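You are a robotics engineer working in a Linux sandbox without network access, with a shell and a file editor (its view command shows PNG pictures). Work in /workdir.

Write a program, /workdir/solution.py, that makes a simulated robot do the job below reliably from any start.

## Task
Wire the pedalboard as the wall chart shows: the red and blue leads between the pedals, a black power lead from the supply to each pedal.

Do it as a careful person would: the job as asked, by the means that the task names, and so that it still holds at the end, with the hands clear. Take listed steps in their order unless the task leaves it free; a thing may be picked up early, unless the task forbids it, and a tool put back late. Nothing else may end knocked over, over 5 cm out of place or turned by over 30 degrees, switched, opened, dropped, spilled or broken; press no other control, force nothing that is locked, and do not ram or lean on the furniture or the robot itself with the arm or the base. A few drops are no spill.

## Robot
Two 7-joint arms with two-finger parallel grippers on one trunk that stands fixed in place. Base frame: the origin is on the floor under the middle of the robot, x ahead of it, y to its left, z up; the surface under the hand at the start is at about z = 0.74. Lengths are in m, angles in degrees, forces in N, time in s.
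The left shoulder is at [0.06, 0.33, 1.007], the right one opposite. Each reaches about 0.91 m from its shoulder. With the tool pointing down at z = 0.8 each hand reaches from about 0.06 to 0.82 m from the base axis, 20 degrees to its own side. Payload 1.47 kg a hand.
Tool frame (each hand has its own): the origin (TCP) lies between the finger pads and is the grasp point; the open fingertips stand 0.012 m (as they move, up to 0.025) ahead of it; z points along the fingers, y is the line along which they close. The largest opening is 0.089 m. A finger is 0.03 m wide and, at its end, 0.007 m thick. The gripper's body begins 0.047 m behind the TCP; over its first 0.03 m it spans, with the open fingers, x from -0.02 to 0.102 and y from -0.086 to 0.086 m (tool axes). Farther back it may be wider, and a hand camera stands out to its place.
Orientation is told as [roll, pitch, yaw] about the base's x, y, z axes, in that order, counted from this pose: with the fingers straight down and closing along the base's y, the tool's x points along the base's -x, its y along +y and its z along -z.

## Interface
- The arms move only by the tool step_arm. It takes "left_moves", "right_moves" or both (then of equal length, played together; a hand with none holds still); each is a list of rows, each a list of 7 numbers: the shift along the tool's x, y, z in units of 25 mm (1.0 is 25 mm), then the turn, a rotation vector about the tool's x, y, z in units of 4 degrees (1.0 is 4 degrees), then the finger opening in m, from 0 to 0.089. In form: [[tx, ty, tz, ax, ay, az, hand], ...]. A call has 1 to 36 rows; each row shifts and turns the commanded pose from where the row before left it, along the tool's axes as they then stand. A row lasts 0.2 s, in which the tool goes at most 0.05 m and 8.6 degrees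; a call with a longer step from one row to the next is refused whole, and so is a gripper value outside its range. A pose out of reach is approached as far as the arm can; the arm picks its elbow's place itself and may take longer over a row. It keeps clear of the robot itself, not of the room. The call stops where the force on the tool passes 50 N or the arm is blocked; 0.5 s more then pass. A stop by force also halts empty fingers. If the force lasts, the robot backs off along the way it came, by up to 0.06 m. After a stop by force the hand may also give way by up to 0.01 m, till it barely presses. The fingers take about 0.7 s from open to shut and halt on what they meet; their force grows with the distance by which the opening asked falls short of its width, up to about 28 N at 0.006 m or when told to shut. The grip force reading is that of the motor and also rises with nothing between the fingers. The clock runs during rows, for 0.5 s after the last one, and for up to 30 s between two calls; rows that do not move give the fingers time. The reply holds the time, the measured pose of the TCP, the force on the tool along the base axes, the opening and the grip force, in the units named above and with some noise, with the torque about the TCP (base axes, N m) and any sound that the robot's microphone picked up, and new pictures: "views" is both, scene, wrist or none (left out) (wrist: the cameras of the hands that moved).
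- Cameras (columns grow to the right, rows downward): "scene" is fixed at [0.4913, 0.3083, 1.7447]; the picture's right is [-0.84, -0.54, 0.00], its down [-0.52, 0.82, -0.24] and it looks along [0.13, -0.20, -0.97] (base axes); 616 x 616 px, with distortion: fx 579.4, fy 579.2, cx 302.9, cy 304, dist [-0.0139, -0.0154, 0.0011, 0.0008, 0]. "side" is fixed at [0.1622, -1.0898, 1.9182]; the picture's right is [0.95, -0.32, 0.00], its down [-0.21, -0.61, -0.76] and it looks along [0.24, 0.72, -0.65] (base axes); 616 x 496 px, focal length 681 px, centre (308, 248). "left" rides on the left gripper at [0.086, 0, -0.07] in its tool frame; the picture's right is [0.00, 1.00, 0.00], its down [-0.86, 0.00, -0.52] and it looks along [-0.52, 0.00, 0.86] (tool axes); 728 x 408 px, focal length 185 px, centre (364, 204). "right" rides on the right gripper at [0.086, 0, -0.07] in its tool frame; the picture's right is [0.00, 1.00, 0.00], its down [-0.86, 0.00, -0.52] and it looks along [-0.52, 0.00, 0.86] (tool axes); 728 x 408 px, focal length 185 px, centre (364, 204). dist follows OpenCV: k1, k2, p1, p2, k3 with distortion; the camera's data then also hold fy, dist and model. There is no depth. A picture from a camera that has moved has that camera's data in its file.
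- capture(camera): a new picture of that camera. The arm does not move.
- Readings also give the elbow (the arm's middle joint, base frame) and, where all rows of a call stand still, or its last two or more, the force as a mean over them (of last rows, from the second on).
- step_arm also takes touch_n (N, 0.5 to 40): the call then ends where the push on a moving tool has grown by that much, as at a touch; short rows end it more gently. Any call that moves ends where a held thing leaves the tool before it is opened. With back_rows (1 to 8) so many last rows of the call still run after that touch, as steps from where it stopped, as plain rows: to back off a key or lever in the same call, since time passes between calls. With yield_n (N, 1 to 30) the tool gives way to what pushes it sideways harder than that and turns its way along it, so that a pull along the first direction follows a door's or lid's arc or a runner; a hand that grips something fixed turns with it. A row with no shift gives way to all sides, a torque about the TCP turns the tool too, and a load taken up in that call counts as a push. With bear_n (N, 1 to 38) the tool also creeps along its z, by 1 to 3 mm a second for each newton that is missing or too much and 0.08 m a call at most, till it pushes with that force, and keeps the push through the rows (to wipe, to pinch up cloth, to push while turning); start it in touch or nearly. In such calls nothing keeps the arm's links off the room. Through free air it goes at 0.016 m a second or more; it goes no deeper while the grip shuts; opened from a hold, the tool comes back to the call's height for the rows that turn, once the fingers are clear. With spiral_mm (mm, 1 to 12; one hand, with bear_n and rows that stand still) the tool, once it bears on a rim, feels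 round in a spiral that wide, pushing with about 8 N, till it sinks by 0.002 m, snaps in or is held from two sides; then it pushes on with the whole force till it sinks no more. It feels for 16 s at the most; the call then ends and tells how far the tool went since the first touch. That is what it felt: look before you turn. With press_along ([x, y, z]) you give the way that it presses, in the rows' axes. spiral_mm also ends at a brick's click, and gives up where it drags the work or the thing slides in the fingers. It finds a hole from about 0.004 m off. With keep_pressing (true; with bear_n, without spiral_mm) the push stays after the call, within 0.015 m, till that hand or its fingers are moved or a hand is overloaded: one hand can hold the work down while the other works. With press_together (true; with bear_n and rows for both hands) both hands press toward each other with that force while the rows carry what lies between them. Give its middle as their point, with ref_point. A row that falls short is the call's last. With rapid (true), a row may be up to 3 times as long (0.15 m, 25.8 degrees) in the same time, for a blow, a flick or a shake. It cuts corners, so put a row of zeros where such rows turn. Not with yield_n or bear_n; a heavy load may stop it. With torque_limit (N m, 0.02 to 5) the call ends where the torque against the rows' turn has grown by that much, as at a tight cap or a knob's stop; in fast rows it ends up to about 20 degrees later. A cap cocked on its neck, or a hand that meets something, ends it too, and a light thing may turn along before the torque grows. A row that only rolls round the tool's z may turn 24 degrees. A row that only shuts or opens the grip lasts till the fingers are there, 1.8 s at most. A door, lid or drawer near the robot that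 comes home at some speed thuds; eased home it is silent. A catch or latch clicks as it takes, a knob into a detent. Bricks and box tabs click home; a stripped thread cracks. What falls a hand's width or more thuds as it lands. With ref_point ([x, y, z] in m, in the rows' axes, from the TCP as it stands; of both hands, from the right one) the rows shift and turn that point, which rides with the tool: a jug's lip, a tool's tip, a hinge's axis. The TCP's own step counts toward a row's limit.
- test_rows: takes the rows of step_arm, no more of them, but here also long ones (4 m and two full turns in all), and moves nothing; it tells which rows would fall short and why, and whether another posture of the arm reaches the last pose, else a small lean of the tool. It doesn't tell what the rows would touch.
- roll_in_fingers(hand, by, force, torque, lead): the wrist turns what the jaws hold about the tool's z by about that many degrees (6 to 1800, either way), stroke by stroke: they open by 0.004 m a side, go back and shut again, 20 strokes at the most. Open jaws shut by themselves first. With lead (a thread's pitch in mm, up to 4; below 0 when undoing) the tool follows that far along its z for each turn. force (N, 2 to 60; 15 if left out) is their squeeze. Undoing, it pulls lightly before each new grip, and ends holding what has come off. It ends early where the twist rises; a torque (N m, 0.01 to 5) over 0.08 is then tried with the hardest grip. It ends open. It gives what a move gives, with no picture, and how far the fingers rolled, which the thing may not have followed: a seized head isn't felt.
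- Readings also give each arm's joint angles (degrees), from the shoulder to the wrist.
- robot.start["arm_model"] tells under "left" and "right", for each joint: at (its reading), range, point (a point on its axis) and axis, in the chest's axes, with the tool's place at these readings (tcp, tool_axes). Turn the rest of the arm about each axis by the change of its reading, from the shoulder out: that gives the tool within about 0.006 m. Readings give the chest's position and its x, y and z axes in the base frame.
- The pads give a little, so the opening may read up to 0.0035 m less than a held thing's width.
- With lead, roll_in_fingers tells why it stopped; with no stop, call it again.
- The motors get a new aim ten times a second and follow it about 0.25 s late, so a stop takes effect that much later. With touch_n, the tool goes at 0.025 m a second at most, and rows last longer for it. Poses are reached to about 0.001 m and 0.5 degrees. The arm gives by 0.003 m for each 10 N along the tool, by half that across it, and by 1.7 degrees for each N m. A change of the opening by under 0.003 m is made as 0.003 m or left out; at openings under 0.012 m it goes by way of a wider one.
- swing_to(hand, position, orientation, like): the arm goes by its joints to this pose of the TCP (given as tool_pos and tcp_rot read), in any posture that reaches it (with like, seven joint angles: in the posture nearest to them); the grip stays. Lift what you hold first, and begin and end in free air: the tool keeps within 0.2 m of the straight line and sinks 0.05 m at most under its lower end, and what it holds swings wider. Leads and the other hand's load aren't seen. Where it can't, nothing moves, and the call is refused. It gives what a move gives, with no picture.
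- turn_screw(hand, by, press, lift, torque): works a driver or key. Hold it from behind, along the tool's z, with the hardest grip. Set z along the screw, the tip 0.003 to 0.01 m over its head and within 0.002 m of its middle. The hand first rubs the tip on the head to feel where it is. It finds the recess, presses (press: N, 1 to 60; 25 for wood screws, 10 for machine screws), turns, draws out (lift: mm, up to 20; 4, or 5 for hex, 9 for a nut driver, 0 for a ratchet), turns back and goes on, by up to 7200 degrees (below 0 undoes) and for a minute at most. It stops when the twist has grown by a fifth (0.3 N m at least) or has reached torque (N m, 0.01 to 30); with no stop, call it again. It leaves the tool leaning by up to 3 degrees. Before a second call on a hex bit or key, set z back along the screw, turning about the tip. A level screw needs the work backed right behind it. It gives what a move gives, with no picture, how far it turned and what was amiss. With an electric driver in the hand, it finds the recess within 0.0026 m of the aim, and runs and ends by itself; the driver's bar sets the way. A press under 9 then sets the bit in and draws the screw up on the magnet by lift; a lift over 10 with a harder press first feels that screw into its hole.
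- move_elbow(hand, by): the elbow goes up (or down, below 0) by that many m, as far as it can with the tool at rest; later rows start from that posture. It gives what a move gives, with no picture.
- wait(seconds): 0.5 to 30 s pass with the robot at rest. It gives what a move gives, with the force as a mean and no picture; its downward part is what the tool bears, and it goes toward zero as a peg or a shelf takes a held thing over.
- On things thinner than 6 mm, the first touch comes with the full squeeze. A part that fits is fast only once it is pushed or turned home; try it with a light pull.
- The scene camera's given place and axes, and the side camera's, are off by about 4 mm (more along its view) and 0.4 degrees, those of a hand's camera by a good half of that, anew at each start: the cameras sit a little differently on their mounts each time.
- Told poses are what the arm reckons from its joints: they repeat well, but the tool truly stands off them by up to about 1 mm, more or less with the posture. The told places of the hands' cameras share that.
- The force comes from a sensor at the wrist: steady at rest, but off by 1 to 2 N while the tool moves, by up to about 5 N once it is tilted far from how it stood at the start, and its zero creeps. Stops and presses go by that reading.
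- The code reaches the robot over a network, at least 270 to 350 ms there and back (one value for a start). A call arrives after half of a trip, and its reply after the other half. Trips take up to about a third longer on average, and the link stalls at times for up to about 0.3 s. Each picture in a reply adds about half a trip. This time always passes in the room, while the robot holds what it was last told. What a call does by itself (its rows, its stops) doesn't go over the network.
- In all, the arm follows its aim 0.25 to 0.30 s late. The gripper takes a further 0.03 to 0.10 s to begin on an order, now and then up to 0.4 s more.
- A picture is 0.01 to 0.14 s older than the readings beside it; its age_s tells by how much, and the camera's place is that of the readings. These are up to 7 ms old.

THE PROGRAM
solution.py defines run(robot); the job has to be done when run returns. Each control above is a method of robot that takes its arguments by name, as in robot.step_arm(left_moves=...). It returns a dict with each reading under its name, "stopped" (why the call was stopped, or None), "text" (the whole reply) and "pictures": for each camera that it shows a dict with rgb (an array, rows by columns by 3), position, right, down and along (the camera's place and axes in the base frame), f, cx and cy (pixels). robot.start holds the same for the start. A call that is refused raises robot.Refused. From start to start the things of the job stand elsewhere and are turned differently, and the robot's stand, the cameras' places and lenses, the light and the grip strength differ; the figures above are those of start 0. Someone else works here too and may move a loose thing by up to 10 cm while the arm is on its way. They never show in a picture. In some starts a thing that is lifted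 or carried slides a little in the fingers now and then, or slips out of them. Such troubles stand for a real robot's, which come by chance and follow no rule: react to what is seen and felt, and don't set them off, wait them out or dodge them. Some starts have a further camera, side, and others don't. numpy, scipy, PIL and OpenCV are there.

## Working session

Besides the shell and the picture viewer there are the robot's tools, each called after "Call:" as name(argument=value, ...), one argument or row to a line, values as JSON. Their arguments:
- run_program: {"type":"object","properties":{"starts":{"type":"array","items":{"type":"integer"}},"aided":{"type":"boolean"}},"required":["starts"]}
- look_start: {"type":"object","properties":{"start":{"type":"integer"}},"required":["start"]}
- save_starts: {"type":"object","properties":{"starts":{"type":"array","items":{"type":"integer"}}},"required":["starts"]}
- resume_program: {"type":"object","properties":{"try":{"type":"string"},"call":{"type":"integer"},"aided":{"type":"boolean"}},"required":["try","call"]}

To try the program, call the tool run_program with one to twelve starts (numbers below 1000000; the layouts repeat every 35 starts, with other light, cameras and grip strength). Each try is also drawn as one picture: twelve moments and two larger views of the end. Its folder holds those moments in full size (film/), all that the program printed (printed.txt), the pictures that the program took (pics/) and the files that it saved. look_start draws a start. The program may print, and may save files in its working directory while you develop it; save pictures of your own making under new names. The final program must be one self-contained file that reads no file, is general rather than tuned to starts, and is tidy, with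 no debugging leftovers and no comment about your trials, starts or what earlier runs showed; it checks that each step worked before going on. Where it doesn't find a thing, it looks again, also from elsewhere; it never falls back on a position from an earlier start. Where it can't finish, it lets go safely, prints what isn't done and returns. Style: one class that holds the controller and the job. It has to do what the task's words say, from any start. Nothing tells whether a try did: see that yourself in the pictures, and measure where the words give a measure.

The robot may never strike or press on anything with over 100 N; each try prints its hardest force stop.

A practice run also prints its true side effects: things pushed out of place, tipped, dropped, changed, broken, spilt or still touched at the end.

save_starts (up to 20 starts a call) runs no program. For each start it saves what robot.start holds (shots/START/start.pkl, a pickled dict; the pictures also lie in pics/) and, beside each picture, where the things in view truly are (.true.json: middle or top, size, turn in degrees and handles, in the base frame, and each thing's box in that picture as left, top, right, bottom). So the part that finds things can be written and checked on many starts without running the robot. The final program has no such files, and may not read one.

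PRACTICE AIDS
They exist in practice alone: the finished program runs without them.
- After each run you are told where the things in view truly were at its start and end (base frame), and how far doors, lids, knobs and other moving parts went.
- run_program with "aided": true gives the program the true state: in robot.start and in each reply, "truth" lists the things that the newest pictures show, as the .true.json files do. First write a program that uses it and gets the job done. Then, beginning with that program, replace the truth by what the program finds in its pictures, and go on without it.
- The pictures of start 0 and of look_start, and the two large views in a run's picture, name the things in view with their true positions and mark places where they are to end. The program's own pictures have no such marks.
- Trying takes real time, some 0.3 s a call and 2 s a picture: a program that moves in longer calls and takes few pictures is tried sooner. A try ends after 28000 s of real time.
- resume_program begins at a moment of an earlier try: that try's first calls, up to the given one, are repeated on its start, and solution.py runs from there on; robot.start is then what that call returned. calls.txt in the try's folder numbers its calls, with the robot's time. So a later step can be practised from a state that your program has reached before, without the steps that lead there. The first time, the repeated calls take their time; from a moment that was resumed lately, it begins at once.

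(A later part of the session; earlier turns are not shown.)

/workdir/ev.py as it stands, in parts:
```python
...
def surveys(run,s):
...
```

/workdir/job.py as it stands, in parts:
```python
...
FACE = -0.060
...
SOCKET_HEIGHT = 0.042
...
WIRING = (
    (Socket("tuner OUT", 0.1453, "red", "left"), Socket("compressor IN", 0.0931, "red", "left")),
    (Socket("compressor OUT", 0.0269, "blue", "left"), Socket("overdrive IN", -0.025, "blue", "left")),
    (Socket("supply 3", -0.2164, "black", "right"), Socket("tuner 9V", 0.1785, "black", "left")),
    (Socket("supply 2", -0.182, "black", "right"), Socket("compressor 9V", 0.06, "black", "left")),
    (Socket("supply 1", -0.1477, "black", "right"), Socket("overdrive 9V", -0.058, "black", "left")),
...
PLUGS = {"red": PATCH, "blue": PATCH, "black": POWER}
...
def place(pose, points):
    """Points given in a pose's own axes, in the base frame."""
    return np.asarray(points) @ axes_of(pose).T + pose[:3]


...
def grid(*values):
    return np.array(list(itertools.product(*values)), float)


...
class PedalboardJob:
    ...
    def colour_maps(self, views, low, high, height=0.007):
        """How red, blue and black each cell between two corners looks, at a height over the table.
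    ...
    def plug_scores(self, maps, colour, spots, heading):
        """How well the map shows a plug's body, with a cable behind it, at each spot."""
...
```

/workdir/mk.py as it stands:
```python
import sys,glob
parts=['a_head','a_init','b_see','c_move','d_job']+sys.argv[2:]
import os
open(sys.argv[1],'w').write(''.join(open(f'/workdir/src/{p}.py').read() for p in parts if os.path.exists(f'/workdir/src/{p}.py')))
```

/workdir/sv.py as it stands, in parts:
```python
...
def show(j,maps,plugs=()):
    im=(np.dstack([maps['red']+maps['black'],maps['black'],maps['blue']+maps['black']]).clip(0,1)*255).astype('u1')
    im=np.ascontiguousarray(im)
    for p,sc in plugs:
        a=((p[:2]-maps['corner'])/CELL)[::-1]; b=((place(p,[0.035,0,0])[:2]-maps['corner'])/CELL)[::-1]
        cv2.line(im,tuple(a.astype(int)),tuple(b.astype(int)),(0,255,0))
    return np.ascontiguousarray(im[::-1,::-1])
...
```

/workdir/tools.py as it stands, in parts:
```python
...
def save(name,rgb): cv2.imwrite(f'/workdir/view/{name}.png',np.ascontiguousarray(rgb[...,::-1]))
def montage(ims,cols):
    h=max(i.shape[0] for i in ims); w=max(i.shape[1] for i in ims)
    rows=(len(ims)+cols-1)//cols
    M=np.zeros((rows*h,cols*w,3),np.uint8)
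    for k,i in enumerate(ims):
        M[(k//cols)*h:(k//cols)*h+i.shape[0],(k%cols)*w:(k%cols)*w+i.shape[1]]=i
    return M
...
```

```bash
cd /workdir && cat src/exp1.py src/exp2.py; cat lg.py ev.py; cat tools.py | head -80
```

```text
def run(robot):
    j = PedalboardJob(robot)
    hand = "left"
    j.opening[hand] = 0.0
    p0 = j.pose(hand)
    A = axes_of(np.r_[0, 0, 0, 0, 0, p0[5] - 180])
    idle = j.force(hand) * 0
    def show(tag):
        p = j.pose(hand)
        F = (j.force(hand) - idle) @ A
        print(tag, "aim", (1e3 * (j.aim[hand] - p0)[:3] @ A).round(1), "at", (1e3 * (p - p0)[:3] @ A).round(1), (p - p0)[3:].round(1), "F", F.round(1), j.now[hand + "_ft_torque"], j.now.get("heard") or "")
        return F
    def go(d, **o):
        goal = j.aim[hand] + np.r_[A @ d, 0, 0, 0]
        j.move({hand: [goal]}, step=0.003, free=False, **o)
        j.aim[hand] = goal
    F = show("0")
    for k in range(20):
        go(np.array([0.001, F[1] / 4000, F[2] / 3000 + (0.0003 if k < 8 else 0)]))
        F = show(str(k))
        if j.snapped():
            break

def run(robot):
    j = PedalboardJob(robot)
    hand = "left"
    j.opening[hand] = 0.0
    p0 = j.pose(hand)
    A = axes_of(np.r_[0, 0, 0, 0, 0, p0[5] - 180])
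    idle = j.force(hand) * 0
    def show(tag):
        p = j.pose(hand)
        F = (j.force(hand) - idle) @ A
        print(tag, "aim", (1e3 * (j.aim[hand] - p0)[:3] @ A).round(1), "at", (1e3 * (p - p0)[:3] @ A).round(1), (p - p0)[3:].round(1), "F", F.round(1), j.now[hand + "_ft_torque"], j.now.get("heard") or "")
        return F
    def go(d, step=0.003, **o):
        goal = j.aim[hand] + np.r_[A @ d, 0, 0, 0]
        j.move({hand: [goal]}, step=step, free=False, **o)
        j.aim[hand] = goal
    F = show("0")
    go(np.array([0.0, F[1] / 4000, F[2] / 3000]))
    go(np.array([0.017, 0, 0.0025]), step=0.05)
    show("jab")
    for k in range(3):
        if j.snapped():
            break
        go(np.array([0.002, 0, 0]))
        show("more")
    j.grip(hand, 0.021)
    j.aim[hand] = j.pose(hand)
    j.move({hand: [j.aim[hand] + [-0.003, 0, 0.08, 0, 0, 0], j.aim[hand] + [-0.07, -0.1, 0.15, 0, 0, 0]]}, views="both")
import json,sys,glob,numpy as np
from kin import Kin
def L(run,s): return [json.loads(l) for l in open(f'/workdir/runs/{run:03d}_start{s}/log.jsonl')]
def show(run,s,a,b,hand='left'):
    G=L(run,s); K=Kin(G[0],'left')
    N={}
    for l in open(f'/workdir/runs/{run:03d}_start{s}/notes.txt'): N.setdefault(int(l.split()[0]),[]).append(l.split(None,2)[2].strip())
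    for e in G:
        if a<=e['n']<=b:
            h=hand
            q=np.array(e['left_joint angles']); p=K.fk(q)[2]
            ar=e['args']; nr=len(ar.get('left_moves',ar.get('right_moves',[])))
            print(e['n'],'%.0f'%e['time_s'],e['call'][:5],nr,''.join(k[0].upper() for k in ar if 'moves' in k),np.round(np.array(e[h+'_tool_pos'])*1e3).astype(int).tolist(),np.round(e[h+'_tcp_rot']).astype(int).tolist(),'F',np.round(e[h+'_wrist_force']).astype(int).tolist(),
              *(('J7 %d e %d c %d'%(q[6],e['left_elbow'][1]*1e3,(0.83*e['left_elbow'][1]+0.17*p[5,1])*1e3),) if h=='left' else ()),(e['stopped'] or '')[15:75],'SNAP' if 'snap' in e['text'] else '')
            for n in N.get(e['n'],[]): print('      ',n[:200])
if __name__=='__main__': show(int(sys.argv[1]),int(sys.argv[2]),int(sys.argv[3]),int(sys.argv[4]),*sys.argv[5:])
from sv import *
NAME={'red':'red patch plug','blue':'blue patch plug','black':'power plug'}
def surveys(run,s):
    j,P=state(run,s,10**6); G=L(run,s); S={x.name:x for p in WIRING for x in p}
    for n in P:
        if n-1 in P and n>5 and len(P[n][1]['pics'])==2 and len(P[n-1][1]['pics'])==2 and P[n][1]['left_grip_width']>0.08 and P[n][1]['right_grip_width']>0.08 and P[n-1][1]['left_tool_pos'][2]>0.9 and not P[n][1]['stopped']:
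            V=views(j,run,s,P,n-1)+views(j,run,s,P,n); j.fit_board(V)
            T={tuple(t['centre']):t for k in (n-1,n) for t in P[k][1].get('truth',[])}.values()
            T=[t for t in T if 'plug' in t['name']]
            gaps={}
            for so in S.values():
                for t in T:
                    l=local(j.board,t['centre'])
                    if abs(l[1]-so.y)<0.008 and l[2]>0.03 and t['name']==NAME[so.colour] and FACE-l[0]<0.06: gaps[so]=FACE-l[0]-(0.005 if so.colour!='black' else 0.0135)
            j.seated=set(gaps)
            yield j,n,V,T,gaps
if __name__=='__main__':
  R={}
  for run,s in eval(sys.argv[1]):
    for j,n,V,T,gaps in surveys(run,s):
      for sharp in eval(sys.argv[2]):
        j.sharp=sharp
        maps=j.colour_maps(V,(j.board[0]-0.4,-0.4),(j.board[0],0.56))
        for col in NAME:
            TT=[t for t in T if t['name']==NAME[col] and t['centre'][2]<0.768]
            if not TT: continue
            F=j.find_plugs(maps,col); used=set(); r=R.setdefault((sharp,col),[[],[]])
            for t in TT:
                m=[i for i,(p,sc) in enumerate(F) if math.dist(place(p,[0.01*(col!='black'),0,0])[:2],t['centre'][:2])<0.012]
                used|=set(m); r[0].append((round(float(F[m[0]][1]),2) if m else 0,s,n))
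            r[1]+=[(round(float(sc),2),s,n,int(p[0]*1e3),int(p[1]*1e3)) for i,(p,sc) in enumerate(F) if i not in used][:1]
  for k,(t,f) in sorted(R.items()): print(k,len(t),'med %.2f'%np.median([x[0] for x in t]),'low',sorted(t)[:5],'false',sorted(f)[::-1][:3])
import pickle, json, numpy as np, cv2
def load(s): return pickle.load(open(f'/workdir/shots/{s}/start.pkl','rb'))
def truth(s):
    out={}
    for c in ['scene','left','right','side']:
        try: t=json.load(open(f'/workdir/shots/{s}/pics/000_{c}.true.json'))['things']
        except Exception: continue
        for x in t: out[(x['name'],tuple(x['centre']))]=x
    return list(out.values())
def save(name,rgb): cv2.imwrite(f'/workdir/view/{name}.png',np.ascontiguousarray(rgb[...,::-1]))
def montage(ims,cols):
    h=max(i.shape[0] for i in ims); w=max(i.shape[1] for i in ims)
    rows=(len(ims)+cols-1)//cols
    M=np.zeros((rows*h,cols*w,3),np.uint8)
    for k,i in enumerate(ims):
        M[(k//cols)*h:(k//cols)*h+i.shape[0],(k%cols)*w:(k%cols)*w+i.shape[1]]=i
    return M
def label(im,t):
    im=np.ascontiguousarray(im.copy()); cv2.putText(im,str(t),(4,18),0,0.6,(255,255,0),2); return im
def pic(run,name):
    import glob
    f=glob.glob(f'/workdir/runs/{run:03d}_*/pics/{name}.png')[0]
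    d=json.load(open(f[:-3]+'json'))
    for k in ('position','right','down','along'): d[k]=np.array(d[k])
    d['rgb']=cv2.imread(f)[...,::-1].copy()
    return d
def gam(im,g=0.6): return (255*(im/255.)**g).astype(np.uint8)
def proj(c,P):
    P=np.asarray(P,float); d=P-c['position']
    z=d@c['along']; x=d@c['right']/z; y=d@c['down']/z
    if 'dist' in c:
        k1,k2,p1,p2,k3=c['dist']; r2=x*x+y*y; q=1+k1*r2+k2*r2**2+k3*r2**3
        x,y=x*q+2*p1*x*y+p2*(r2+2*x*x), y*q+p1*(r2+2*y*y)+2*p2*x*y
    return np.stack([c['f']*x+c['cx'],c.get('fy',c['f'])*y+c['cy']],-1),z
def rect(c,o,a,b,w,h,res,interp=cv2.INTER_CUBIC):
    u,v=np.meshgrid(np.arange(w)*res,np.arange(h)*res)
    P=np.array(o)+u[...,None]*np.array(a)+v[...,None]*np.array(b)
    q,z=proj(c,P); q[z<0.01]=-99
    return cv2.remap(c['rgb'],(q[...,0]-0.5).astype('f4'),(q[...,1]-0.5).astype('f4'),interp)
def top(c,x0=0.85,y0=0.6,w=0.9,h=0.6,res=0.001,z=0.745,grid=True):
    im=np.ascontiguousarray(gam(rect(c,[x0,y0,z],[0,-1,0],[-1,0,0],int(w/res),int(h/res),res)))
    if grid:
        for y in np.arange(-1,1,0.1):
            k=int(round((y0-y)/res)); cv2.line(im,(k,0),(k,8),(0,255,255)); cv2.putText(im,'%.1f'%y,(k-12,20),0,0.35,(0,255,255))
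        for x in np.arange(0,1,0.1):
            k=int(round((x0-x)/res)); cv2.line(im,(0,k),(8,k),(0,255,255)); cv2.putText(im,'%.1f'%x,(10,k+4),0,0.35,(0,255,255))
    return im
def rp(run,start,name):
    f=f'/workdir/runs/{run:03d}_start{start}/pics/{name}.png'
    d=json.load(open(f[:-3]+'json'))
    for k in ('position','right','down','along'): d[k]=np.array(d[k])
    d['rgb']=cv2.imread(f)[...,::-1].copy()
    return d
```

```bash
cd /workdir && ls runs | tail -12; cat runs/015*/notes.txt; echo; cat runs/014*/notes.txt; ls runs/013_start13 | head; ls runs/013_start13/pics | wc -l
```

```text
011_start29
011_start32
011_start6
011_start8
012_start13
012_start24
012_start70
012_start8
013_start13
013_start70
014_start70
015_start13

calls.txt
film
film.png
log.jsonl
notes.txt
pics
printed.txt
solution.py
214cat: 'runs/015*/notes.txt': No such file or directory
cat: 'runs/014*/notes.txt': No such file or directory
```

```bash
cd /workdir && cat runs/013_start13/notes.txt | cut -c1-170 | head -150
```

```text
5 t=19 socket tuner OUT
9 t=33 chosen [515.9 253.0 747.0 0.0 0.0 258.0] [556.4 448.0 747.0 0.0 0.0 78.0]
9 t=33 plan [515.9 253.0 747.0 0.0 0.0 258.0] left 180 True
11 t=42 fits [515.9 253.0 747.0 0.0 0.0 252.0] [516.8 252.3 748.7 0.0 -4.4 258.1]
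13 t=47 landed [518.1 258.2 767.8 -0.0 4.4 78.1] [0.3 1.0 0.7 -0.2 0.1 -0.2]
14 t=49 grasp [516.8 252.3 748.7 0.0 -4.4 258.1] 0.0140
15 t=56 refit [659.9 142.6 740.0 0.0 0.0 0.3] [-3.3 0.4 0.0 0.0 0.0 0.1] (56, 0.6829268292682927)
16 t=58 feel -5.9 [0. 0. 0.] [0.06, -0.06, 0.01] [-0.3 -0. ] None 
17 t=60 feel -1.3 [-0.4  0.5 -0.1] [0.02, -0.04, 0.01] [ 0.2 -0.7] None : the force on the tool changed by as much
18 t=65 feel 8.5 [-0.7  0.3 -0.4] [0.02, -0.05, 0.0] [-1.5  3.9] None : it sank and bears again, or is held from
18 t=65 feel 8.5 [-0.7  0.3 -0.4] [0.02, -0.05, 0.0] [-1.5  3.9] None : it sank and bears again, or is held from
19 t=67 feel 8.7 [-0.3  0.4 -0.4] [0.02, -0.05, 0.01] [-1.5  3.6] None : the force on the tool changed by as much
20 t=68 feel 9.4 [-10.7   0.1   4.4] [0.04, -0.02, 0.0] [-1.6  3.9] None 
21 t=69 feel 11.0 [-12.4   0.1   3.8] [-0.04, 0.04, -0.02] [-1.3  3.2] None 
24 t=74 regrip
24 t=74 feel 11.1 [0.3 0.7 0.3] [-0.01, -0.02, 0.02] [-1.4  2.6] None 
25 t=76 feel 17.0 [ 1.   0.9 -1.8] [0.02, 0.08, 0.01] [-1.2  3.1] None : the force on the tool changed by as much
26 t=78 feel 17.5 [-10.8   0.2   2.5] [0.02, 0.08, -0.01] [-1.4  4.9] None 
27 t=79 feel 18.7 [-14.2  -0.3   3.4] [-0.01, 0.15, -0.02] [-1.4  4.5] None 
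30 t=84 regrip
30 t=84 feel 18.4 [-0.1  0.7  0.3] [0.01, -0.04, 0.01] [-1.4  4.5] None 
31 t=85 feel 18.7 [-9.7  0.1  2. ] [0.01, 0.11, -0.01] [-1.5  5.1] None 
32 t=86 feel 19.0 [-14.5  -0.4   3.5] [0.02, 0.17, -0.02] [-1.4  5.3] None 
36 t=92 socket compressor IN
40 t=100 chosen [379.4 259.0 747.0 0.0 0.0 192.0]
40 t=100 plan [379.4 259.0 747.0 0.0 0.0 192.0] left 0 False
42 t=107 fits [380.9 260.5 747.0 0.0 0.0 192.0] [383.1 260.2 750.3 0.0 11.5 191.7]
44 t=113 landed [383.6 260.3 770.3 0.0 11.5 191.7] [0.7 -0.1 0.7 0.3 -0.1 0.1]
45 t=115 grasp [383.1 260.2 750.3 0.0 11.5 191.7] 0.0140
50 t=127 socket compressor IN
54 t=135 chosen [417.8 202.0 747.0 0.0 0.0 234.0]
54 t=135 plan [417.8 202.0 747.0 0.0 0.0 234.0] left 180 True
56 t=143 fits [419.3 202.0 747.0 0.0 0.0 240.0] [420.3 201.8 749.8 0.0 5.4 237.4]
58 t=149 landed [421.7 204.1 769.6 -0.0 -5.4 57.4] [-0.1 -0.8 0.1 0.0 0.3 -0.0]
59 t=150 grasp [420.3 201.8 749.8 0.0 5.4 237.4] 0.0137
60 t=155 refit [659.5 142.3 740.0 0.0 0.0 0.2] [-7.2 0.6 0.0 0.0 0.0 -0.0] (63, 0.63)
61 t=157 feel -6.0 [0. 0. 0.] [0.01, 0.0, 0.0] [-0.6  0.3] None 
62 t=159 feel -1.6 [-0.2  0.  -0.2] [0.01, -0.03, 0.0] [-0.1  0.2] None : the force on the tool changed by as much
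63 t=162 feel 9.5 [-1.5 -0.8  0.1] [-0.02, -0.04, -0.03] [-0.3  2.4] None : it sank and bears again, or is held from
63 t=162 feel 9.5 [-1.5 -0.8  0.1] [-0.02, -0.04, -0.03] [-0.3  2.4] None : it sank and bears again, or is held from
64 t=164 feel 11.5 [ 4.7 -1.3 -3.1] [-0.01, -0.01, -0.01] [-0.5  2.1] None : the force on the tool changed by as much
65 t=165 feel 13.4 [-4.3  0.7  3.2] [0.0, -0.1, 0.04] [-0.5  2. ] None 
66 t=166 feel 14.0 [-8.5  0.4  3.6] [0.02, -0.08, 0.05] [-0.6  2.4] None 
67 t=168 feel 15.0 [-11.5   1.2   2.9] [0.01, 0.02, 0.07] [-0.6  2. ] None 
68 t=169 feel 16.4 [-14.2   1.2   3.1] [0.0, 0.07, 0.09] [-0.5  1.9] None 
71 t=173 regrip
71 t=173 feel 18.0 [-0.1  0.1  0.1] [0.02, -0.02, 0.03] [-0.6  1.7] None 
72 t=175 feel 25.0 [-9.3  0.2 -0.1] [0.03, 0.2, 0.04] [-0.5  1.4] None 
73 t=176 feel 28.0 [-9.6 -0.4 -0.5] [0.0, 0.19, 0.02] [-0.4  1.3] snap 
76 t=180 socket compressor OUT
80 t=190 chosen [565.8 71.5 747.0 0.0 0.0 78.0] [528.3 -125.0 747.0 0.0 0.0 258.0]
80 t=190 plan [565.8 71.5 747.0 0.0 0.0 78.0] left 180 True
82 t=198 fits [564.3 67.0 747.0 0.0 0.0 78.0] [564.4 68.1 747.6 0.0 0.3 80.2]
84 t=204 landed [560.6 64.2 768.2 8.0 -0.0 260.2] [-0.7 0.3 -0.0 0.1 0.2 0.0]
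85 t=205 grasp [564.4 68.1 747.0 -8.0 0.0 80.2] 0.0140
86 t=209 refit [659.5 142.5 740.0 0.0 0.0 0.1] [-3.7 0.8 0.0 0.0 0.0 -0.1] (88, 0.822429906542056)
87 t=211 feel -5.3 [0. 0. 0.] [0.0, 0.02, 0.01] [0.5 0.6] None 
88 t=214 feel 6.1 [-0.3 -1.   0.1] [-0.01, -0.03, -0.03] [-0.4  0.2] None : the force on the tool changed by as much
88 t=214 feel 6.1 [-0.3 -1.   0.1] [-0.01, -0.03, -0.03] [-0.4  0.2] None : the force on the tool changed by as much
89 t=215 feel 13.2 [ 2.3 -2.4 -1. ] [-0.05, 0.01, -0.11] [-0.3  0.1] None : the force on the tool changed by as much
90 t=217 feel 15.8 [-3.1 -1.3  1.4] [0.0, 0.03, -0.04] [-0.8 -0. ] None 
91 t=218 feel 17.3 [-5.2 -1.1  1. ] [-0.01, 0.05, -0.03] [-0.7  0.3] None 
92 t=219 feel 18.5 [-10.1  -0.8   3.1] [0.01, 0.06, -0.01] [-1.1  0.4] None 
93 t=220 feel 19.8 [-15.1   0.    4.8] [0.03, 0.09, 0.01] [-1.2  0.3] None 
96 t=225 regrip
96 t=225 feel 19.6 [-0.1 -0.2  0.2] [0.02, 0.0, 0.0] [-1.   0.1] None 
97 t=226 feel 19.7 [-6.   0.  -2.3] [0.01, 0.24, 0.01] [-1.1  0.3] None 
98 t=228 feel 19.9 [-14.2   1.2   2.5] [0.01, 0.22, 0.05] [-1.2  0.4] None 
101 t=232 regrip
101 t=232 feel 19.8 [-0.3 -0.1  0.4] [0.02, 0.0, 0.0] [-1.1  0.4] None 
102 t=233 feel 19.8 [-6.9  0.4  0.4] [-0.03, 0.13, 0.01] [-1.1  0.4] None 
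103 t=234 feel 20.1 [-14.5   0.8   1.7] [-0.01, 0.27, 0.04] [-1.1  0.7] None 
107 t=240 socket overdrive IN
111 t=248 chosen [405.4 89.5 747.0 0.0 0.0 216.0]
111 t=248 plan [405.4 89.5 747.0 0.0 0.0 216.0] left 180 True
113 t=258 fits [408.4 95.5 747.0 0.0 0.0 222.0] [408.4 93.6 749.9 0.0 12.6 223.3]
115 t=264 landed [408.5 93.7 770.3 -0.0 -12.6 43.3] [-0.4 0.2 0.4 -0.1 0.1 0.3]
116 t=265 grasp [408.4 93.6 750.3 0.0 12.6 223.3] 0.0140
117 t=271 refit [659.5 142.5 740.0 0.0 0.0 0.3] [-3.9 0.1 0.0 0.0 0.0 0.1] (68, 0.6476190476190476)
118 t=273 feel -5.5 [0. 0. 0.] [-0.01, 0.01, 0.0] [-0.   0.7] None 
119 t=275 feel 0.5 [-1.5 -0.5 -1. ] [-0.03, 0.13, -0.02] [-0.9  0.1] None : the force on the tool changed by as much
120 t=285 feel 16.6 [-1.1 -0.9 -0.6] [-0.02, 0.12, -0.04] [-1.3  0.6] None : it sank and bears again, or is held from
120 t=285 feel 16.6 [-1.1 -0.9 -0.6] [-0.02, 0.12, -0.04] [-1.3  0.6] None : it sank and bears again, or is held from
121 t=287 feel 17.6 [-11.    0.5   4.4] [0.01, 0.21, 0.05] [-1.6  1. ] None 
122 t=288 feel 18.8 [-15.1   1.5   4.3] [0.0, 0.26, 0.05] [-1.9  1. ] None 
125 t=292 regrip
125 t=292 feel 18.5 [ 0.2 -0.   0.1] [-0.01, 0.04, 0.0] [-1.6  1.2] None 
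126 t=294 feel 18.8 [-11.2   1.    2.9] [0.05, 0.13, 0.06] [-1.9  1.2] None 
127 t=295 feel 20.2 [-15.3   1.1   3.5] [0.02, 0.21, 0.07] [-1.8  1.6] None 
130 t=300 regrip
130 t=300 feel 19.8 [ 0.1 -0.2  0.1] [0.02, 0.05, 0.01] [-1.6  1.7] None 
131 t=301 feel 19.9 [-12.3   0.6   2.3] [0.02, 0.21, 0.04] [-1.7  1.8] None 
135 t=307 socket supply 3
138 t=314 chosen [470.1 -117.5 746.0 0.0 0.0 270.0]
138 t=314 plan [470.1 -117.5 746.0 0.0 0.0 270.0] right 180 True
140 t=322 fits [469.1 -119.3 746.0 0.0 0.0 272.6] 0.7308 [468.9 -116.9 745.9 0.0 0.8 273.4] 0.7885
142 t=328 landed [468.9 -114.8 766.5 -0.0 -0.0 -267.4] [-0.2 0.7 -1.0 0.3 0.1 -0.0]
143 t=329 grasp [469.1 -119.3 746.0 0.0 0.0 272.6] 0.0120
144 t=333 refit [660.2 141.8 740.0 0.0 0.0 0.2] [-2.9 -0.3 0.0 0.0 0.0 0.1] (40, 0.6557377049180327)
145 t=335 feel -6.3 [0. 0. 0.] [-0.07, -0.08, 0.0] [ 0.  -1.1] None 
146 t=337 feel 0.5 [-0.2  0.2  0. ] [-0.11, -0.13, 0.0] [ 0.5 -0.3] None ): the force on the tool changed by as muc
147 t=347 feel 5.6 [-0.9  0.2  0.6] [-0.08, -0.01, 0.0] [0.4 0.4] None ): it sank and bears again, or is held fro
147 t=347 feel 5.6 [-0.9  0.2  0.6] [-0.08, -0.01, 0.0] [0.4 0.4] None ): it sank and bears again, or is held fro
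148 t=348 feel 6.0 [-10.   -2.6   4.9] [-0.1, 0.05, -0.06] [0.6 0.5] None 
149 t=349 feel 10.4 [-7.6 -1.   1.1] [-0.04, -0.01, -0.04] [0.6 0.5] snap 
152 t=354 socket tuner 9V
155 t=363 merits (399 -134) 0.70 (504 -52) 0.77 (474 355) 2.90 (437 451) -1.61 (377 376) 0.53 (587 238) 1.45 (470 81) 1.29 (218 -321) 1.17 (218 111) 1.00 (371 -383) 1.04
155 t=363 chosen [474.8 355.0 746.0 0.0 0.0 84.0]
155 t=363 plan [474.8 355.0 746.0 0.0 0.0 84.0] left 180 True
157 t=371 fits [474.9 355.2 746.0 0.0 0.0 84.7] 0.7308 [474.9 355.1 746.0 0.0 -0.0 84.4] 0.7500
159 t=377 landed [474.4 350.7 766.5 -0.0 -0.0 264.7] [-0.2 -0.3 0.9 0.1 0.2 -0.2]
160 t=378 grasp [474.9 355.2 746.0 0.0 0.0 84.7] 0.0116
161 t=382 refit [661.1 142.1 740.0 0.0 0.0 0.3] [-2.5 0.5 0.0 0.0 0.0 -0.1] (51, 0.6296296296296297)
162 t=384 feel -6.5 [0. 0. 0.] [-0.03, 0.03, 0.01] [-0.3  0.6] None 
163 t=386 feel -0.3 [-0.4 -0.6 -0.1] [-0.05, 0.08, -0.02] [-1.   0.3] None : the force on the tool changed by as much
164 t=392 feel 4.4 [-1.2 -0.9  0.5] [0.02, 0.04, 0.0] [-0.8  0.3] None : it sank and bears again, or is held from
164 t=392 feel 4.4 [-1.2 -0.9  0.5] [0.02, 0.04, 0.0] [-0.8  0.3] None : it sank and bears again, or is held from
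165 t=393 feel 5.6 [-10.9  -1.3   4.5] [0.0, 0.15, -0.02] [-0.8  0.3] None 
166 t=394 feel 9.6 [-7.   0.1  1. ] [-0.02, 0.15, 0.0] [-0.8  0.2] snap 
169 t=398 socket supply 2
172 t=406 chosen [505.0 -54.5 746.0 0.0 0.0 270.0]
172 t=406 plan [505.0 -54.5 746.0 0.0 0.0 270.0] right 180 True
174 t=414 fits [505.0 -53.0 746.0 0.0 0.0 272.1] 0.6538 [505.2 -52.9 746.5 0.0 0.3 271.5] 0.7115
176 t=419 landed [504.9 -48.5 766.5 -0.0 -0.0 -267.9] [0.7 -0.0 2.6 0.0 0.1 -0.0]
177 t=421 grasp [505.0 -53.0 746.0 0.0 0.0 272.1] 0.0116
178 t=425 refit [661.2 141.9 740.0 0.0 0.0 0.4] [-2.7 -0.0 0.0 0.0 0.0 0.0] (56, 0.7466666666666667)
179 t=428 feel -6.1 [0. 0. 0.] [-0.1, -0.17, 0.0] [-0.5 -0.7] None 
180 t=429 feel -2.1 [-0.4 -0.4 -0.4] [-0.07, -0.21, 0.0] [-0.2 -1.6] None ): the force on the tool changed by as muc
181 t=437 feel 5.0 [-1.5 -0.6 -0.1] [-0.07, -0.13, 0.0] [-0.8 -0.6] None ): it sank and bears again, or is held fro
181 t=437 feel 5.0 [-1.5 -0.6 -0.1] [-0.07, -0.13, 0.0] [-0.8 -0.6] None ): it sank and bears again, or is held fro
182 t=439 feel 5.4 [-10.8  -3.2   4.8] [-0.12, -0.07, -0.06] [-0.7 -0.4] None 
183 t=440 feel 9.6 [-6.9 -0.3  0.6] [-0.05, -0.05, 0.01] [-0.8 -0.3] snap 
186 t=444 socket compressor 9V
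189 t=452 merits (399 -134) 0.72 (453 353) 3.25 (377 376) 0.51 (590 236) 1.78 (219 -248) 1.04 (371 -384) 1.05 (219 -131) 0.90 (486 68) 1.04 (219 -217) 0.72 (495 212) 1.06
189 t=452 chosen [453.5 353.5 746.0 0.0 0.0 102.0]
189 t=452 plan [453.5 353.5 746.0 0.0 0.0 102.0] left 180 True
191 t=460 fits [453.7 353.5 746.0 0.0 0.0 100.9] 0.5385 [454.0 353.5 747.0 0.0 -0.5 101.1] 0.6346
193 t=466 landed [454.6 349.1 766.5 -0.0 -0.0 280.9] [0.1 -0.3 0.8 0.0 -0.2 -0.3]
194 t=467 grasp [453.7 353.5 746.0 0.0 0.0 100.9] 0.0116
195 t=472 refit [661.8 141.9 740.0 0.0 0.0 0.7] [-3.3 -0.1 0.0 0.0 0.0 0.1] (76, 0.6846846846846847)
196 t=474 feel -6.3 [0. 0. 0.] [0.04, 0.03, 0.0] [0.1 0.5] None 
197 t=476 feel 3.3 [ 1.2 -0.2 -0.3] [0.0, 0.0, 0.0] [-0.4  0.2] None : the force on the tool changed by as much
198 t=493 feel 5.1 [-6.7  0.3  0.9] [0.05, 0.15, 0.01] [-0.1  0.7] None 
198 t=493 feel 5.1 [-6.7  0.3  0.9] [0.05, 0.15, 0.01] [-0.1  0.7] None 
199 t=495 feel 10.2 [-7.6  0.7  1. ] [0.01, 0.13, 0.01] [-0.4  0.6] snap 
202 t=499 socket supply 1
206 t=508 chosen [399.2 -134.0 746.0 0.0 0.0 276.0]
206 t=508 plan [399.2 -134.0 746.0 0.0 0.0 276.0] right 180 True
208 t=515 fits [399.8 -140.7 746.0 0.0 0.0 275.7] 0.5962 [399.5 -140.4 745.4 0.0 0.4 275.8] 0.6346
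210 t=520 landed [399.3 -136.2 766.5 -0.0 -0.0 -264.3] [-0.0 0.2 0.6 0.0 -0.2 0.0]
```

```bash
cd /workdir && cat runs/014*/printed.txt | cut -c1-150; cat runs/015*/printed.txt | cut -c1-170; cat sv.py; cat t18.py
```

```text
0 aim [0. 0. 0.] at [0. 0. 0.] [0. 0. 0.] F [ 0.1 -0.6 -0.6] [-0.05, 0.05, -0.04] 
0 aim [ 1.  -0.2  0.1] at [0. 0. 0.] [ 0.   0.  -0.1] F [-2.2 -1.   0.6] [-0.05, 0.0, -0.03] 
1 aim [ 2.  -0.4  0.6] at [ 0.1 -0.1  0.2] [-0.1 -0.2 -0. ] F [-2.8 -0.5 -0.3] [-0.02, 0.08, -0.02] 
2 aim [ 3.  -0.5  0.8] at [ 0.1 -0.4 -0.1] [0.  0.1 0.4] F [-5.6 -0.3  0.2] [-0.03, 0.13, -0.02] 
3 aim [ 4.  -0.6  1.2] at [ 0.2 -0.4  0.1] [ 0.  -0.1  0.4] F [-6.9 -0.6  0. ] [-0.03, 0.17, -0.02] 
4 aim [ 5.  -0.7  1.5] at [ 0.4 -0.3  0.3] [ 0.  -0.2  0.4] F [-9.8 -0.2  1. ] [-0.03, 0.16, 0.0] 
5 aim [ 6.  -0.8  2.1] at [ 0.6 -0.3  0.3] [ 0.  -0.2  0.5] F [-10.6  -0.1   1.3] [-0.03, 0.17, 0.0] 
6 aim [ 7.  -0.8  2.8] at [ 1.5 -0.4  0.3] [-0.1 -0.4  0.5] F [-12.9   0.3   0.9] [-0.03, 0.2, 0.02] 
7 aim [ 8.  -0.8  3.4] at [ 1.7 -0.4  0.3] [-0.1 -0.5  0.5] F [-13.6   0.3   1.1] [-0.04, 0.21, 0.02] 
8 aim [ 9.  -0.7  3.8] at [ 1.9 -0.3  0.4] [ 0.  -0.7  0.4] F [-14.1  -0.2   0.2] [-0.03, 0.24, -0.01] 
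9 aim [10.  -0.7  3.9] at [ 2.  -0.6  0.5] [-0.1 -0.7  0.5] F [-15.4   0.3   0.7] [-0.01, 0.25, 0.03] 
10 aim [11.  -0.6  4.1] at [ 5.8 -0.4  0.4] [ 0.  -0.5  0.5] F [-8.9 -0.2 -2.3] [-0.03, 0.27, -0.01] 
11 aim [12.  -0.7  3.3] at [ 7.6 -0.5  0.3] [ 0.  -0.4  0.5] F [-9.2 -0.1 -0.9] [-0.01, 0.2, 0.0] 
12 aim [13.  -0.7  3. ] at [ 7.9 -0.4  0.3] [ 0.  -0.4  0.5] F [-9.2 -0.2 -0.9] [-0.02, 0.21, -0.01] 
13 aim [14.  -0.7  2.7] at [ 8.4 -0.2  0.3] [ 0.  -0.4  0.5] F [-9.3 -0.2 -0.8] [-0.02, 0.21, 0.0] 
14 aim [15.  -0.8  2.5] at [10.5 -0.5  0.3] [ 0.  -0.4  0.5] F [-8.8 -0.1 -0.7] [0.0, 0.21, 0.0] 
15 aim [16.  -0.8  2.2] at [11.1 -0.4  0.2] [ 0.  -0.2  0.5] F [-9.1  0.   0.6] [-0.02, 0.15, 0.0] snap
0 aim [0. 0. 0.] at [0. 0. 0.] [0. 0. 0.] F [ 0.6  0.4 -2.1] [0.02, 0.08, 0.01] 
jab aim [17.   0.1  1.8] at [11.8  0.3  1.4] [-0.1 -0.5  0. ] F [-9.3 -0.  -1.1] [0.04, 0.25, 0.0] snap
from ov import *
import sys
def state(run,s,upto):
    j=J(); P=picsof(run,s); ks=list(P)
    j.board=j.search_board(views(j,run,s,P,0)); j.fit_board(views(j,run,s,P,ks[1])+views(j,run,s,P,ks[2]),True)
    names=[]
    for l in open(f'runs/{run:03d}_start{s}/notes.txt'):
        w=l.split()
        if w[2]=='socket' and int(w[0])<upto: names.append(' '.join(w[3:]))
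    S={x.name:x for p in WIRING for x in p}
    j.seated={S[n] for n in names if n!=names[-1]}
    return j,P
def show(j,maps,plugs=()):
    im=(np.dstack([maps['red']+maps['black'],maps['black'],maps['blue']+maps['black']]).clip(0,1)*255).astype('u1')
    im=np.ascontiguousarray(im)
    for p,sc in plugs:
        a=((p[:2]-maps['corner'])/CELL)[::-1]; b=((place(p,[0.035,0,0])[:2]-maps['corner'])/CELL)[::-1]
        cv2.line(im,tuple(a.astype(int)),tuple(b.astype(int)),(0,255,0))
    return np.ascontiguousarray(im[::-1,::-1])
if __name__=='__main__':
    run,s=int(sys.argv[1]),int(sys.argv[2]); ims=[]
    for a in sys.argv[3:]:
        n,col=a.split(':'); n=int(n)
        j,P=state(run,s,n); V=views(j,run,s,P,n-1)+views(j,run,s,P,n); j.fit_board(V)
        maps=j.colour_maps(V,(j.board[0]-0.45,-0.5),(j.board[0]+0.05,0.56)); F=j.find_plugs(maps,col)
        print(n,[(np.round(p[[0,1,5]]*[1e3,1e3,1]).tolist(),round(float(sc),2)) for p,sc in F])
        ims+=[show(j,maps,F),gam(V[2 if V[2]['name']=='left' else 3]['rgb'].astype('u1'))[:333]]
    save('a',montage(ims,2))
from t10 import *
from tools import load,truth
from job import *
import pickle,sys
exec(open('t17.py').read().split('for s in range(35)')[0].split('import pickle')[1])
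K=Kin(load(0),'left')
def follow(q,a,b,log,tag):
    n=math.ceil(max(np.linalg.norm((b-a)[:3])/0.02,np.linalg.norm((b-a)[3:])/5,1))
    for there in np.linspace(a,b,n+1)[1:]:
        for it in range(2):
            p,R,J,P=jac(K,q); q=q+np.degrees(np.linalg.pinv(J)@np.r_[there[:3]-p,Rot.from_matrix(rot(*there[3:])@R.T).as_rotvec()])
        log.append((0.83*P[3,1]+0.17*P[5,1],P[3,1],abs(q[1]),abs(q[6]),P[3,2],q[5],q[4],tag))
    return q
def test(home,ey,cap,layouts):
    q0,e,pts=K.ik(home[:3],rot(0,0,180),np.array([60,35,-60,100,30,70,0.]),lambda q,pts:np.array([300*(pts[3,1]-ey)]))
    log=[]
    for s in layouts:
        j=PedalboardJob(R); b=B[s]; j.board=np.array([b[0],b[1],0.74,0,0,np.degrees(b[2])]); T=truth(s)
        blacks=sorted([p for p in plugs_of(T,'power plug') if p[1]>0.1],key=lambda p:-p[0])
        for k,lead in enumerate(WIRING):
            for so,pa in (lead,lead[::-1]):
                if so.hand=='left':
                    if so.colour=='black': p=blacks[k-2].copy(); p[1]=min(p[1],0.365); P=[p]
                    elif pa in j.seated: P=[j.on_bend(pa,(10,45)[s%2],0.007)]
                    else: P=sorted(plugs_of(T,so.colour+' patch plug'), key=lambda plug: abs(local(j.board, plug[:3])[1] - so.y + 0.05))
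                    p,h,d=j.plan(P,so,pa); g=j.hand_at(h,p); ab=np.r_[g[:2],0.84,0,0,g[5]]
                    asides=sorted((x for x in (ab+[0,0,0,0,0,t] for t in (-90,90)) if j.in_range('left',x)),key=lambda x:abs(x[5]-170))
                    left=min(0.17,cap-j.board[1])
                    W=[home,j.before_board(0.1,left,0.213,5,180),j.before_board(0.19,left-0.08,0.213,5,180)]+asides[:1]+[ab,g]+[j.hand_at(h,x) for x in j.way_for(p,so,pa,d)+([j.at_socket(so,-0.015,0.09),j.at_socket(so,0.01)] if d else [])]
                    W+=[shifted(W[-1],up=0.14)]
                    if so.name=="tuner 9V": q=q0.copy(); q=follow(q,W[0],W[1],log,(s,"idle",0)); q=follow(q,W[1],W[2],log,(s,"idle",1)); q=follow(q,W[2],W[0],log,(s,"idle",2))
                    q=q0.copy()
                    for i,(a,b_) in enumerate(zip(W,W[1:])): q=follow(q,a,b_,log,(s,so.name,i,len(W)))
                j.seated.add(so)
    A=np.array([l[:7] for l in log])
    print(home[:3],ey,q0,'cmax %.3f'%A[:,0].max(),log[A[:,0].argmax()][7],'emin %.3f'%A[:,1].min(),log[A[:,1].argmin()][7],'J2min %d J7max %d zmin %.2f J6 %d..%d'%(A[:,2].min(),A[:,3].max(),A[:,4].min(),A[:,5].min(),A[:,5].max()))
np.set_printoptions(precision=2)
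for home,ey in (((0.58,0.31,0.98),0.155),):
    test(np.r_[home,0,0,180],ey,0.30,(2,3,8,13,19,24,10,31,0))
```

```bash
cd /workdir && python mk.py job.py && cat ov.py | head -40 && cat > sc.py <<'EOF'
from ev import *
for run,s in eval(sys.argv[1]):
    for j,n,V,T,gaps in surveys(run,s):
        maps=j.colour_maps(V[:2],j.board[:2]-[0.22,0.29],j.board[:2]+[0.0,0.27],SOCKET_HEIGHT)
        out=[]
        for so in [x for p in WIRING for x in p]:
            pl=PLUGS[so.colour]
            G=grid(np.arange(-0.003,pl['pin'],0.0005),(-0.001,0,0.001))
            spots=place(j.board,np.c_[FACE-pl['half']-G[:,0],so.y+G[:,1],0*G[:,0]])
            sc=j.plug_scores(maps,so.colour,spots,j.board[5]); k=sc.argmax()
            out.append('%5s|%4.1f %4.2f'%('%.1f'%(gaps[so]*1e3) if so in gaps else '',G[k,0]*1e3,sc[k]))
        print(n,' '.join(out))
        if len(sys.argv)>2 and n==int(sys.argv[2]): save('a',montage([cv2.resize(show(j,maps),None,fx=2,fy=2)]+[gam(v['rgb'].astype('u1')) for v in V[:2]],1))
EOF
python sc.py "[(13,13),(13,70)]" 206
```

```text
from t7 import *
from lg import L
import glob,os
def picsof(run,s):
    """call number -> {camera: picture}"""
    G=L(run,s); files=sorted(glob.glob(f'/workdir/runs/{run:03d}_start{s}/pics/*.json')); files=[f for f in files if 'true' not in f]
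    nums=sorted({os.path.basename(f).split('_')[0] for f in files},key=int)
    calls=[e for e in G if e['pics']]
    assert len(nums)==len(calls),(len(nums),len(calls))
    return {e['n']:(k,e) for k,e in zip(nums,calls)}
def views(j,run,s,P,n,only=None):
    k,e=P[n]; return j.views_of(dict(e,pictures={c:rp(run,s,f'{k}_{c}') for c in e['pics'] if only in (None,c)}))
def crop(j,v,c,size=0.045,out=300):
    p=j.project(v,c[None])[0]; r=size*v['f']/((c-v['eye'])@v['axes'][2]); k=out/(2*r)
    M=np.array([[k,0,out/2-k*p[0]],[0,k,out/2-k*p[1]]])
    return np.ascontiguousarray(gam(cv2.warpAffine(v['rgb'],M,(out,out),flags=cv2.INTER_CUBIC).clip(0,255))),M
if __name__=='__main__':
  ims=[]
  for s,ns,col in ((13,(24,25,42,43),'red'),(13,(68,69,103,104),'blue'),(70,(7,8,71,72),'red')):
    j=J(); P=picsof(12,s)
    for n in ns:
        if n not in P: print('no',n,list(P)); continue
        v=views(j,12,s,P,n,'left')[0]; e=P[n][1]
        T=[t for t in e['truth'] if t['name']==col+' patch plug']; t=min(T,key=lambda t:math.dist(t['centre'][:2],e['left_tool_pos'][:2]))
        ims.append(label(crop(j,v,np.array(t['centre']),0.06,360)[0],f"{s}/{n} t{t['tilt']}"))
  save('a',montage(ims,4))
9      | 6.5 -0.34      |18.5 -0.40      |25.0 -0.42      | 4.5 -0.41      |-0.5 -0.24      | 1.5 -0.32      | 0.0 -0.28      |-1.0 -0.42      | 2.5 -0.34      | 7.0 -0.32
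40  13.5|13.0 0.56      |-3.0 -0.42      |-3.0 -0.42      | 3.5 -0.41      | 0.0 -0.24      |-2.5 -0.38      | 0.5 -0.22      |-1.0 -0.41      |-3.0 -0.32      | 7.0 -0.33
54  17.3|18.0 0.90      |18.5 -0.42      |-3.0 -0.42      |10.5 -0.33      | 8.5 -0.33      | 2.0 -0.27      | 4.5 -0.21      |-1.0 -0.39      | 5.0 -0.37      |-2.0 -0.36
80  13.7|13.5 0.48   3.9| 4.5 0.70      |-3.0 -0.42      | 4.5 -0.41      | 1.5 -0.24      |-1.5 -0.40      | 0.0 -0.28      | 3.5 -0.29      |-3.0 -0.35      | 7.5 -0.32
111  14.1|12.5 0.56   4.2| 4.0 0.69  10.4| 9.5 0.77      |-3.0 -0.42      | 4.0 -0.33      | 8.5 -0.41      | 1.0 -0.30      |-1.0 -0.08      | 5.5 -0.39      |-3.0 -0.42
138  14.3|13.5 0.53   4.4| 4.0 0.71  10.5|10.5 0.88  15.7|15.5 0.89      | 4.0 -0.36      | 8.0 -0.43      | 1.0 -0.37      |-1.0 -0.05      |-3.0 -0.36      | 5.0 -0.30
155  14.1|13.5 0.54   3.4| 4.0 0.71   9.7| 9.5 0.84  15.0|15.5 0.89   4.6| 3.5 0.63      |-2.0 -0.42      | 0.0 -0.27      | 3.0 -0.08      |-3.0 -0.41      | 6.0 -0.34
172  14.1|13.0 0.59   3.4| 4.0 0.73   9.8| 9.5 0.83  15.1|15.0 0.88   4.8| 3.5 0.74   3.4|-0.5 0.43      | 0.5 -0.23      | 3.5 -0.07      |-1.5 -0.38      | 4.0 -0.40
189  14.4|13.0 0.60   4.0| 4.0 0.71   9.7| 9.5 0.89  15.3|15.5 0.91   5.0| 3.0 0.78   2.5| 3.0 0.52   4.6| 3.0 0.64      |-1.5 -0.08      |-3.0 -0.39      | 8.5 -0.34
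206  14.3|12.5 0.59   3.8| 4.0 0.85   9.5| 9.0 0.88  15.0|15.5 0.94   4.5| 2.5 0.75   2.5| 3.0 0.48   4.2| 4.0 0.63   2.7| 4.5 0.61      | 8.0 -0.44      | 7.0 -0.31
235  18.6|18.5 0.82   8.4| 8.5 0.86  14.4|13.5 0.95  20.2|19.0 0.95   9.5| 7.0 0.57   7.7| 8.5 0.37   9.0| 8.5 0.65   8.4| 8.5 0.43      |-3.0 -0.38      | 7.5 -0.06
264  15.2|14.0 0.64   4.4| 4.5 0.86  10.8|10.0 0.85  16.0|16.0 0.89   4.6| 2.5 0.75   4.0| 4.0 0.44   3.9| 3.0 0.57   3.6| 3.5 0.62   7.2| 7.0 0.58      | 6.0 -0.27
8      |18.0 -0.36      |28.5 -0.31      |25.0 -0.40      |20.5 -0.33      | 6.5 -0.12      |-1.0 -0.27      | 0.5 -0.24      |-3.0 -0.42      | 5.0 -0.25      | 8.5 -0.35
37   6.1| 6.0 0.51      |-3.0 -0.42      |-3.0 -0.39      |20.5 -0.32      |-3.0 -0.17      | 4.0 -0.24      | 3.5 -0.27      |-1.0 -0.42      | 4.5 -0.23      | 8.5 -0.35
40   5.1| 8.5 0.82      |-2.5 -0.42      |-0.5 -0.41      |28.0 -0.20      | 0.0 -0.11      |-1.0 -0.34      | 1.5 -0.33      | 2.5 -0.41      |-2.5 -0.33      | 0.5 -0.35
68   6.1| 6.0 0.55   2.1| 4.0 0.75      | 9.5 -0.40      |-3.0 -0.32      |-2.0 -0.15      |-0.5 -0.16      | 1.0 -0.25      | 0.5 -0.34      | 4.5 -0.27      | 7.5 -0.34
98   8.2| 8.5 0.57   3.7| 5.0 0.78  24.0|25.0 0.94      |-3.0 -0.42      | 3.5 -0.32      | 5.5 -0.18      | 3.0 -0.24      |-0.5 -0.17      | 3.0 -0.26      |-3.0 -0.42
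133   5.7| 8.5 0.84   2.4| 3.5 0.77  25.0|25.5 0.49  27.1|27.0 0.67      | 3.0 -0.34      |-1.0 -0.38      | 2.0 -0.37      |-3.0 -0.48      |-3.0 -0.38      | 8.5 0.01
137   4.8| 6.5 0.31   0.5| 2.0 0.65  21.8|23.0 0.56  22.6|22.5 0.44      |-3.0 -0.42      | 0.5 -0.34      | 2.5 -0.40      |-3.0 -0.45      |-3.0 -0.42      | 6.0 0.05
140   6.0| 6.0 0.54   1.9| 4.0 0.75  23.6|24.5 0.54  24.7|24.5 0.31      | 5.0 -0.31      | 4.0 -0.15      | 5.0 -0.32      | 3.5 0.04      |-2.0 -0.29      | 5.0 0.01
```

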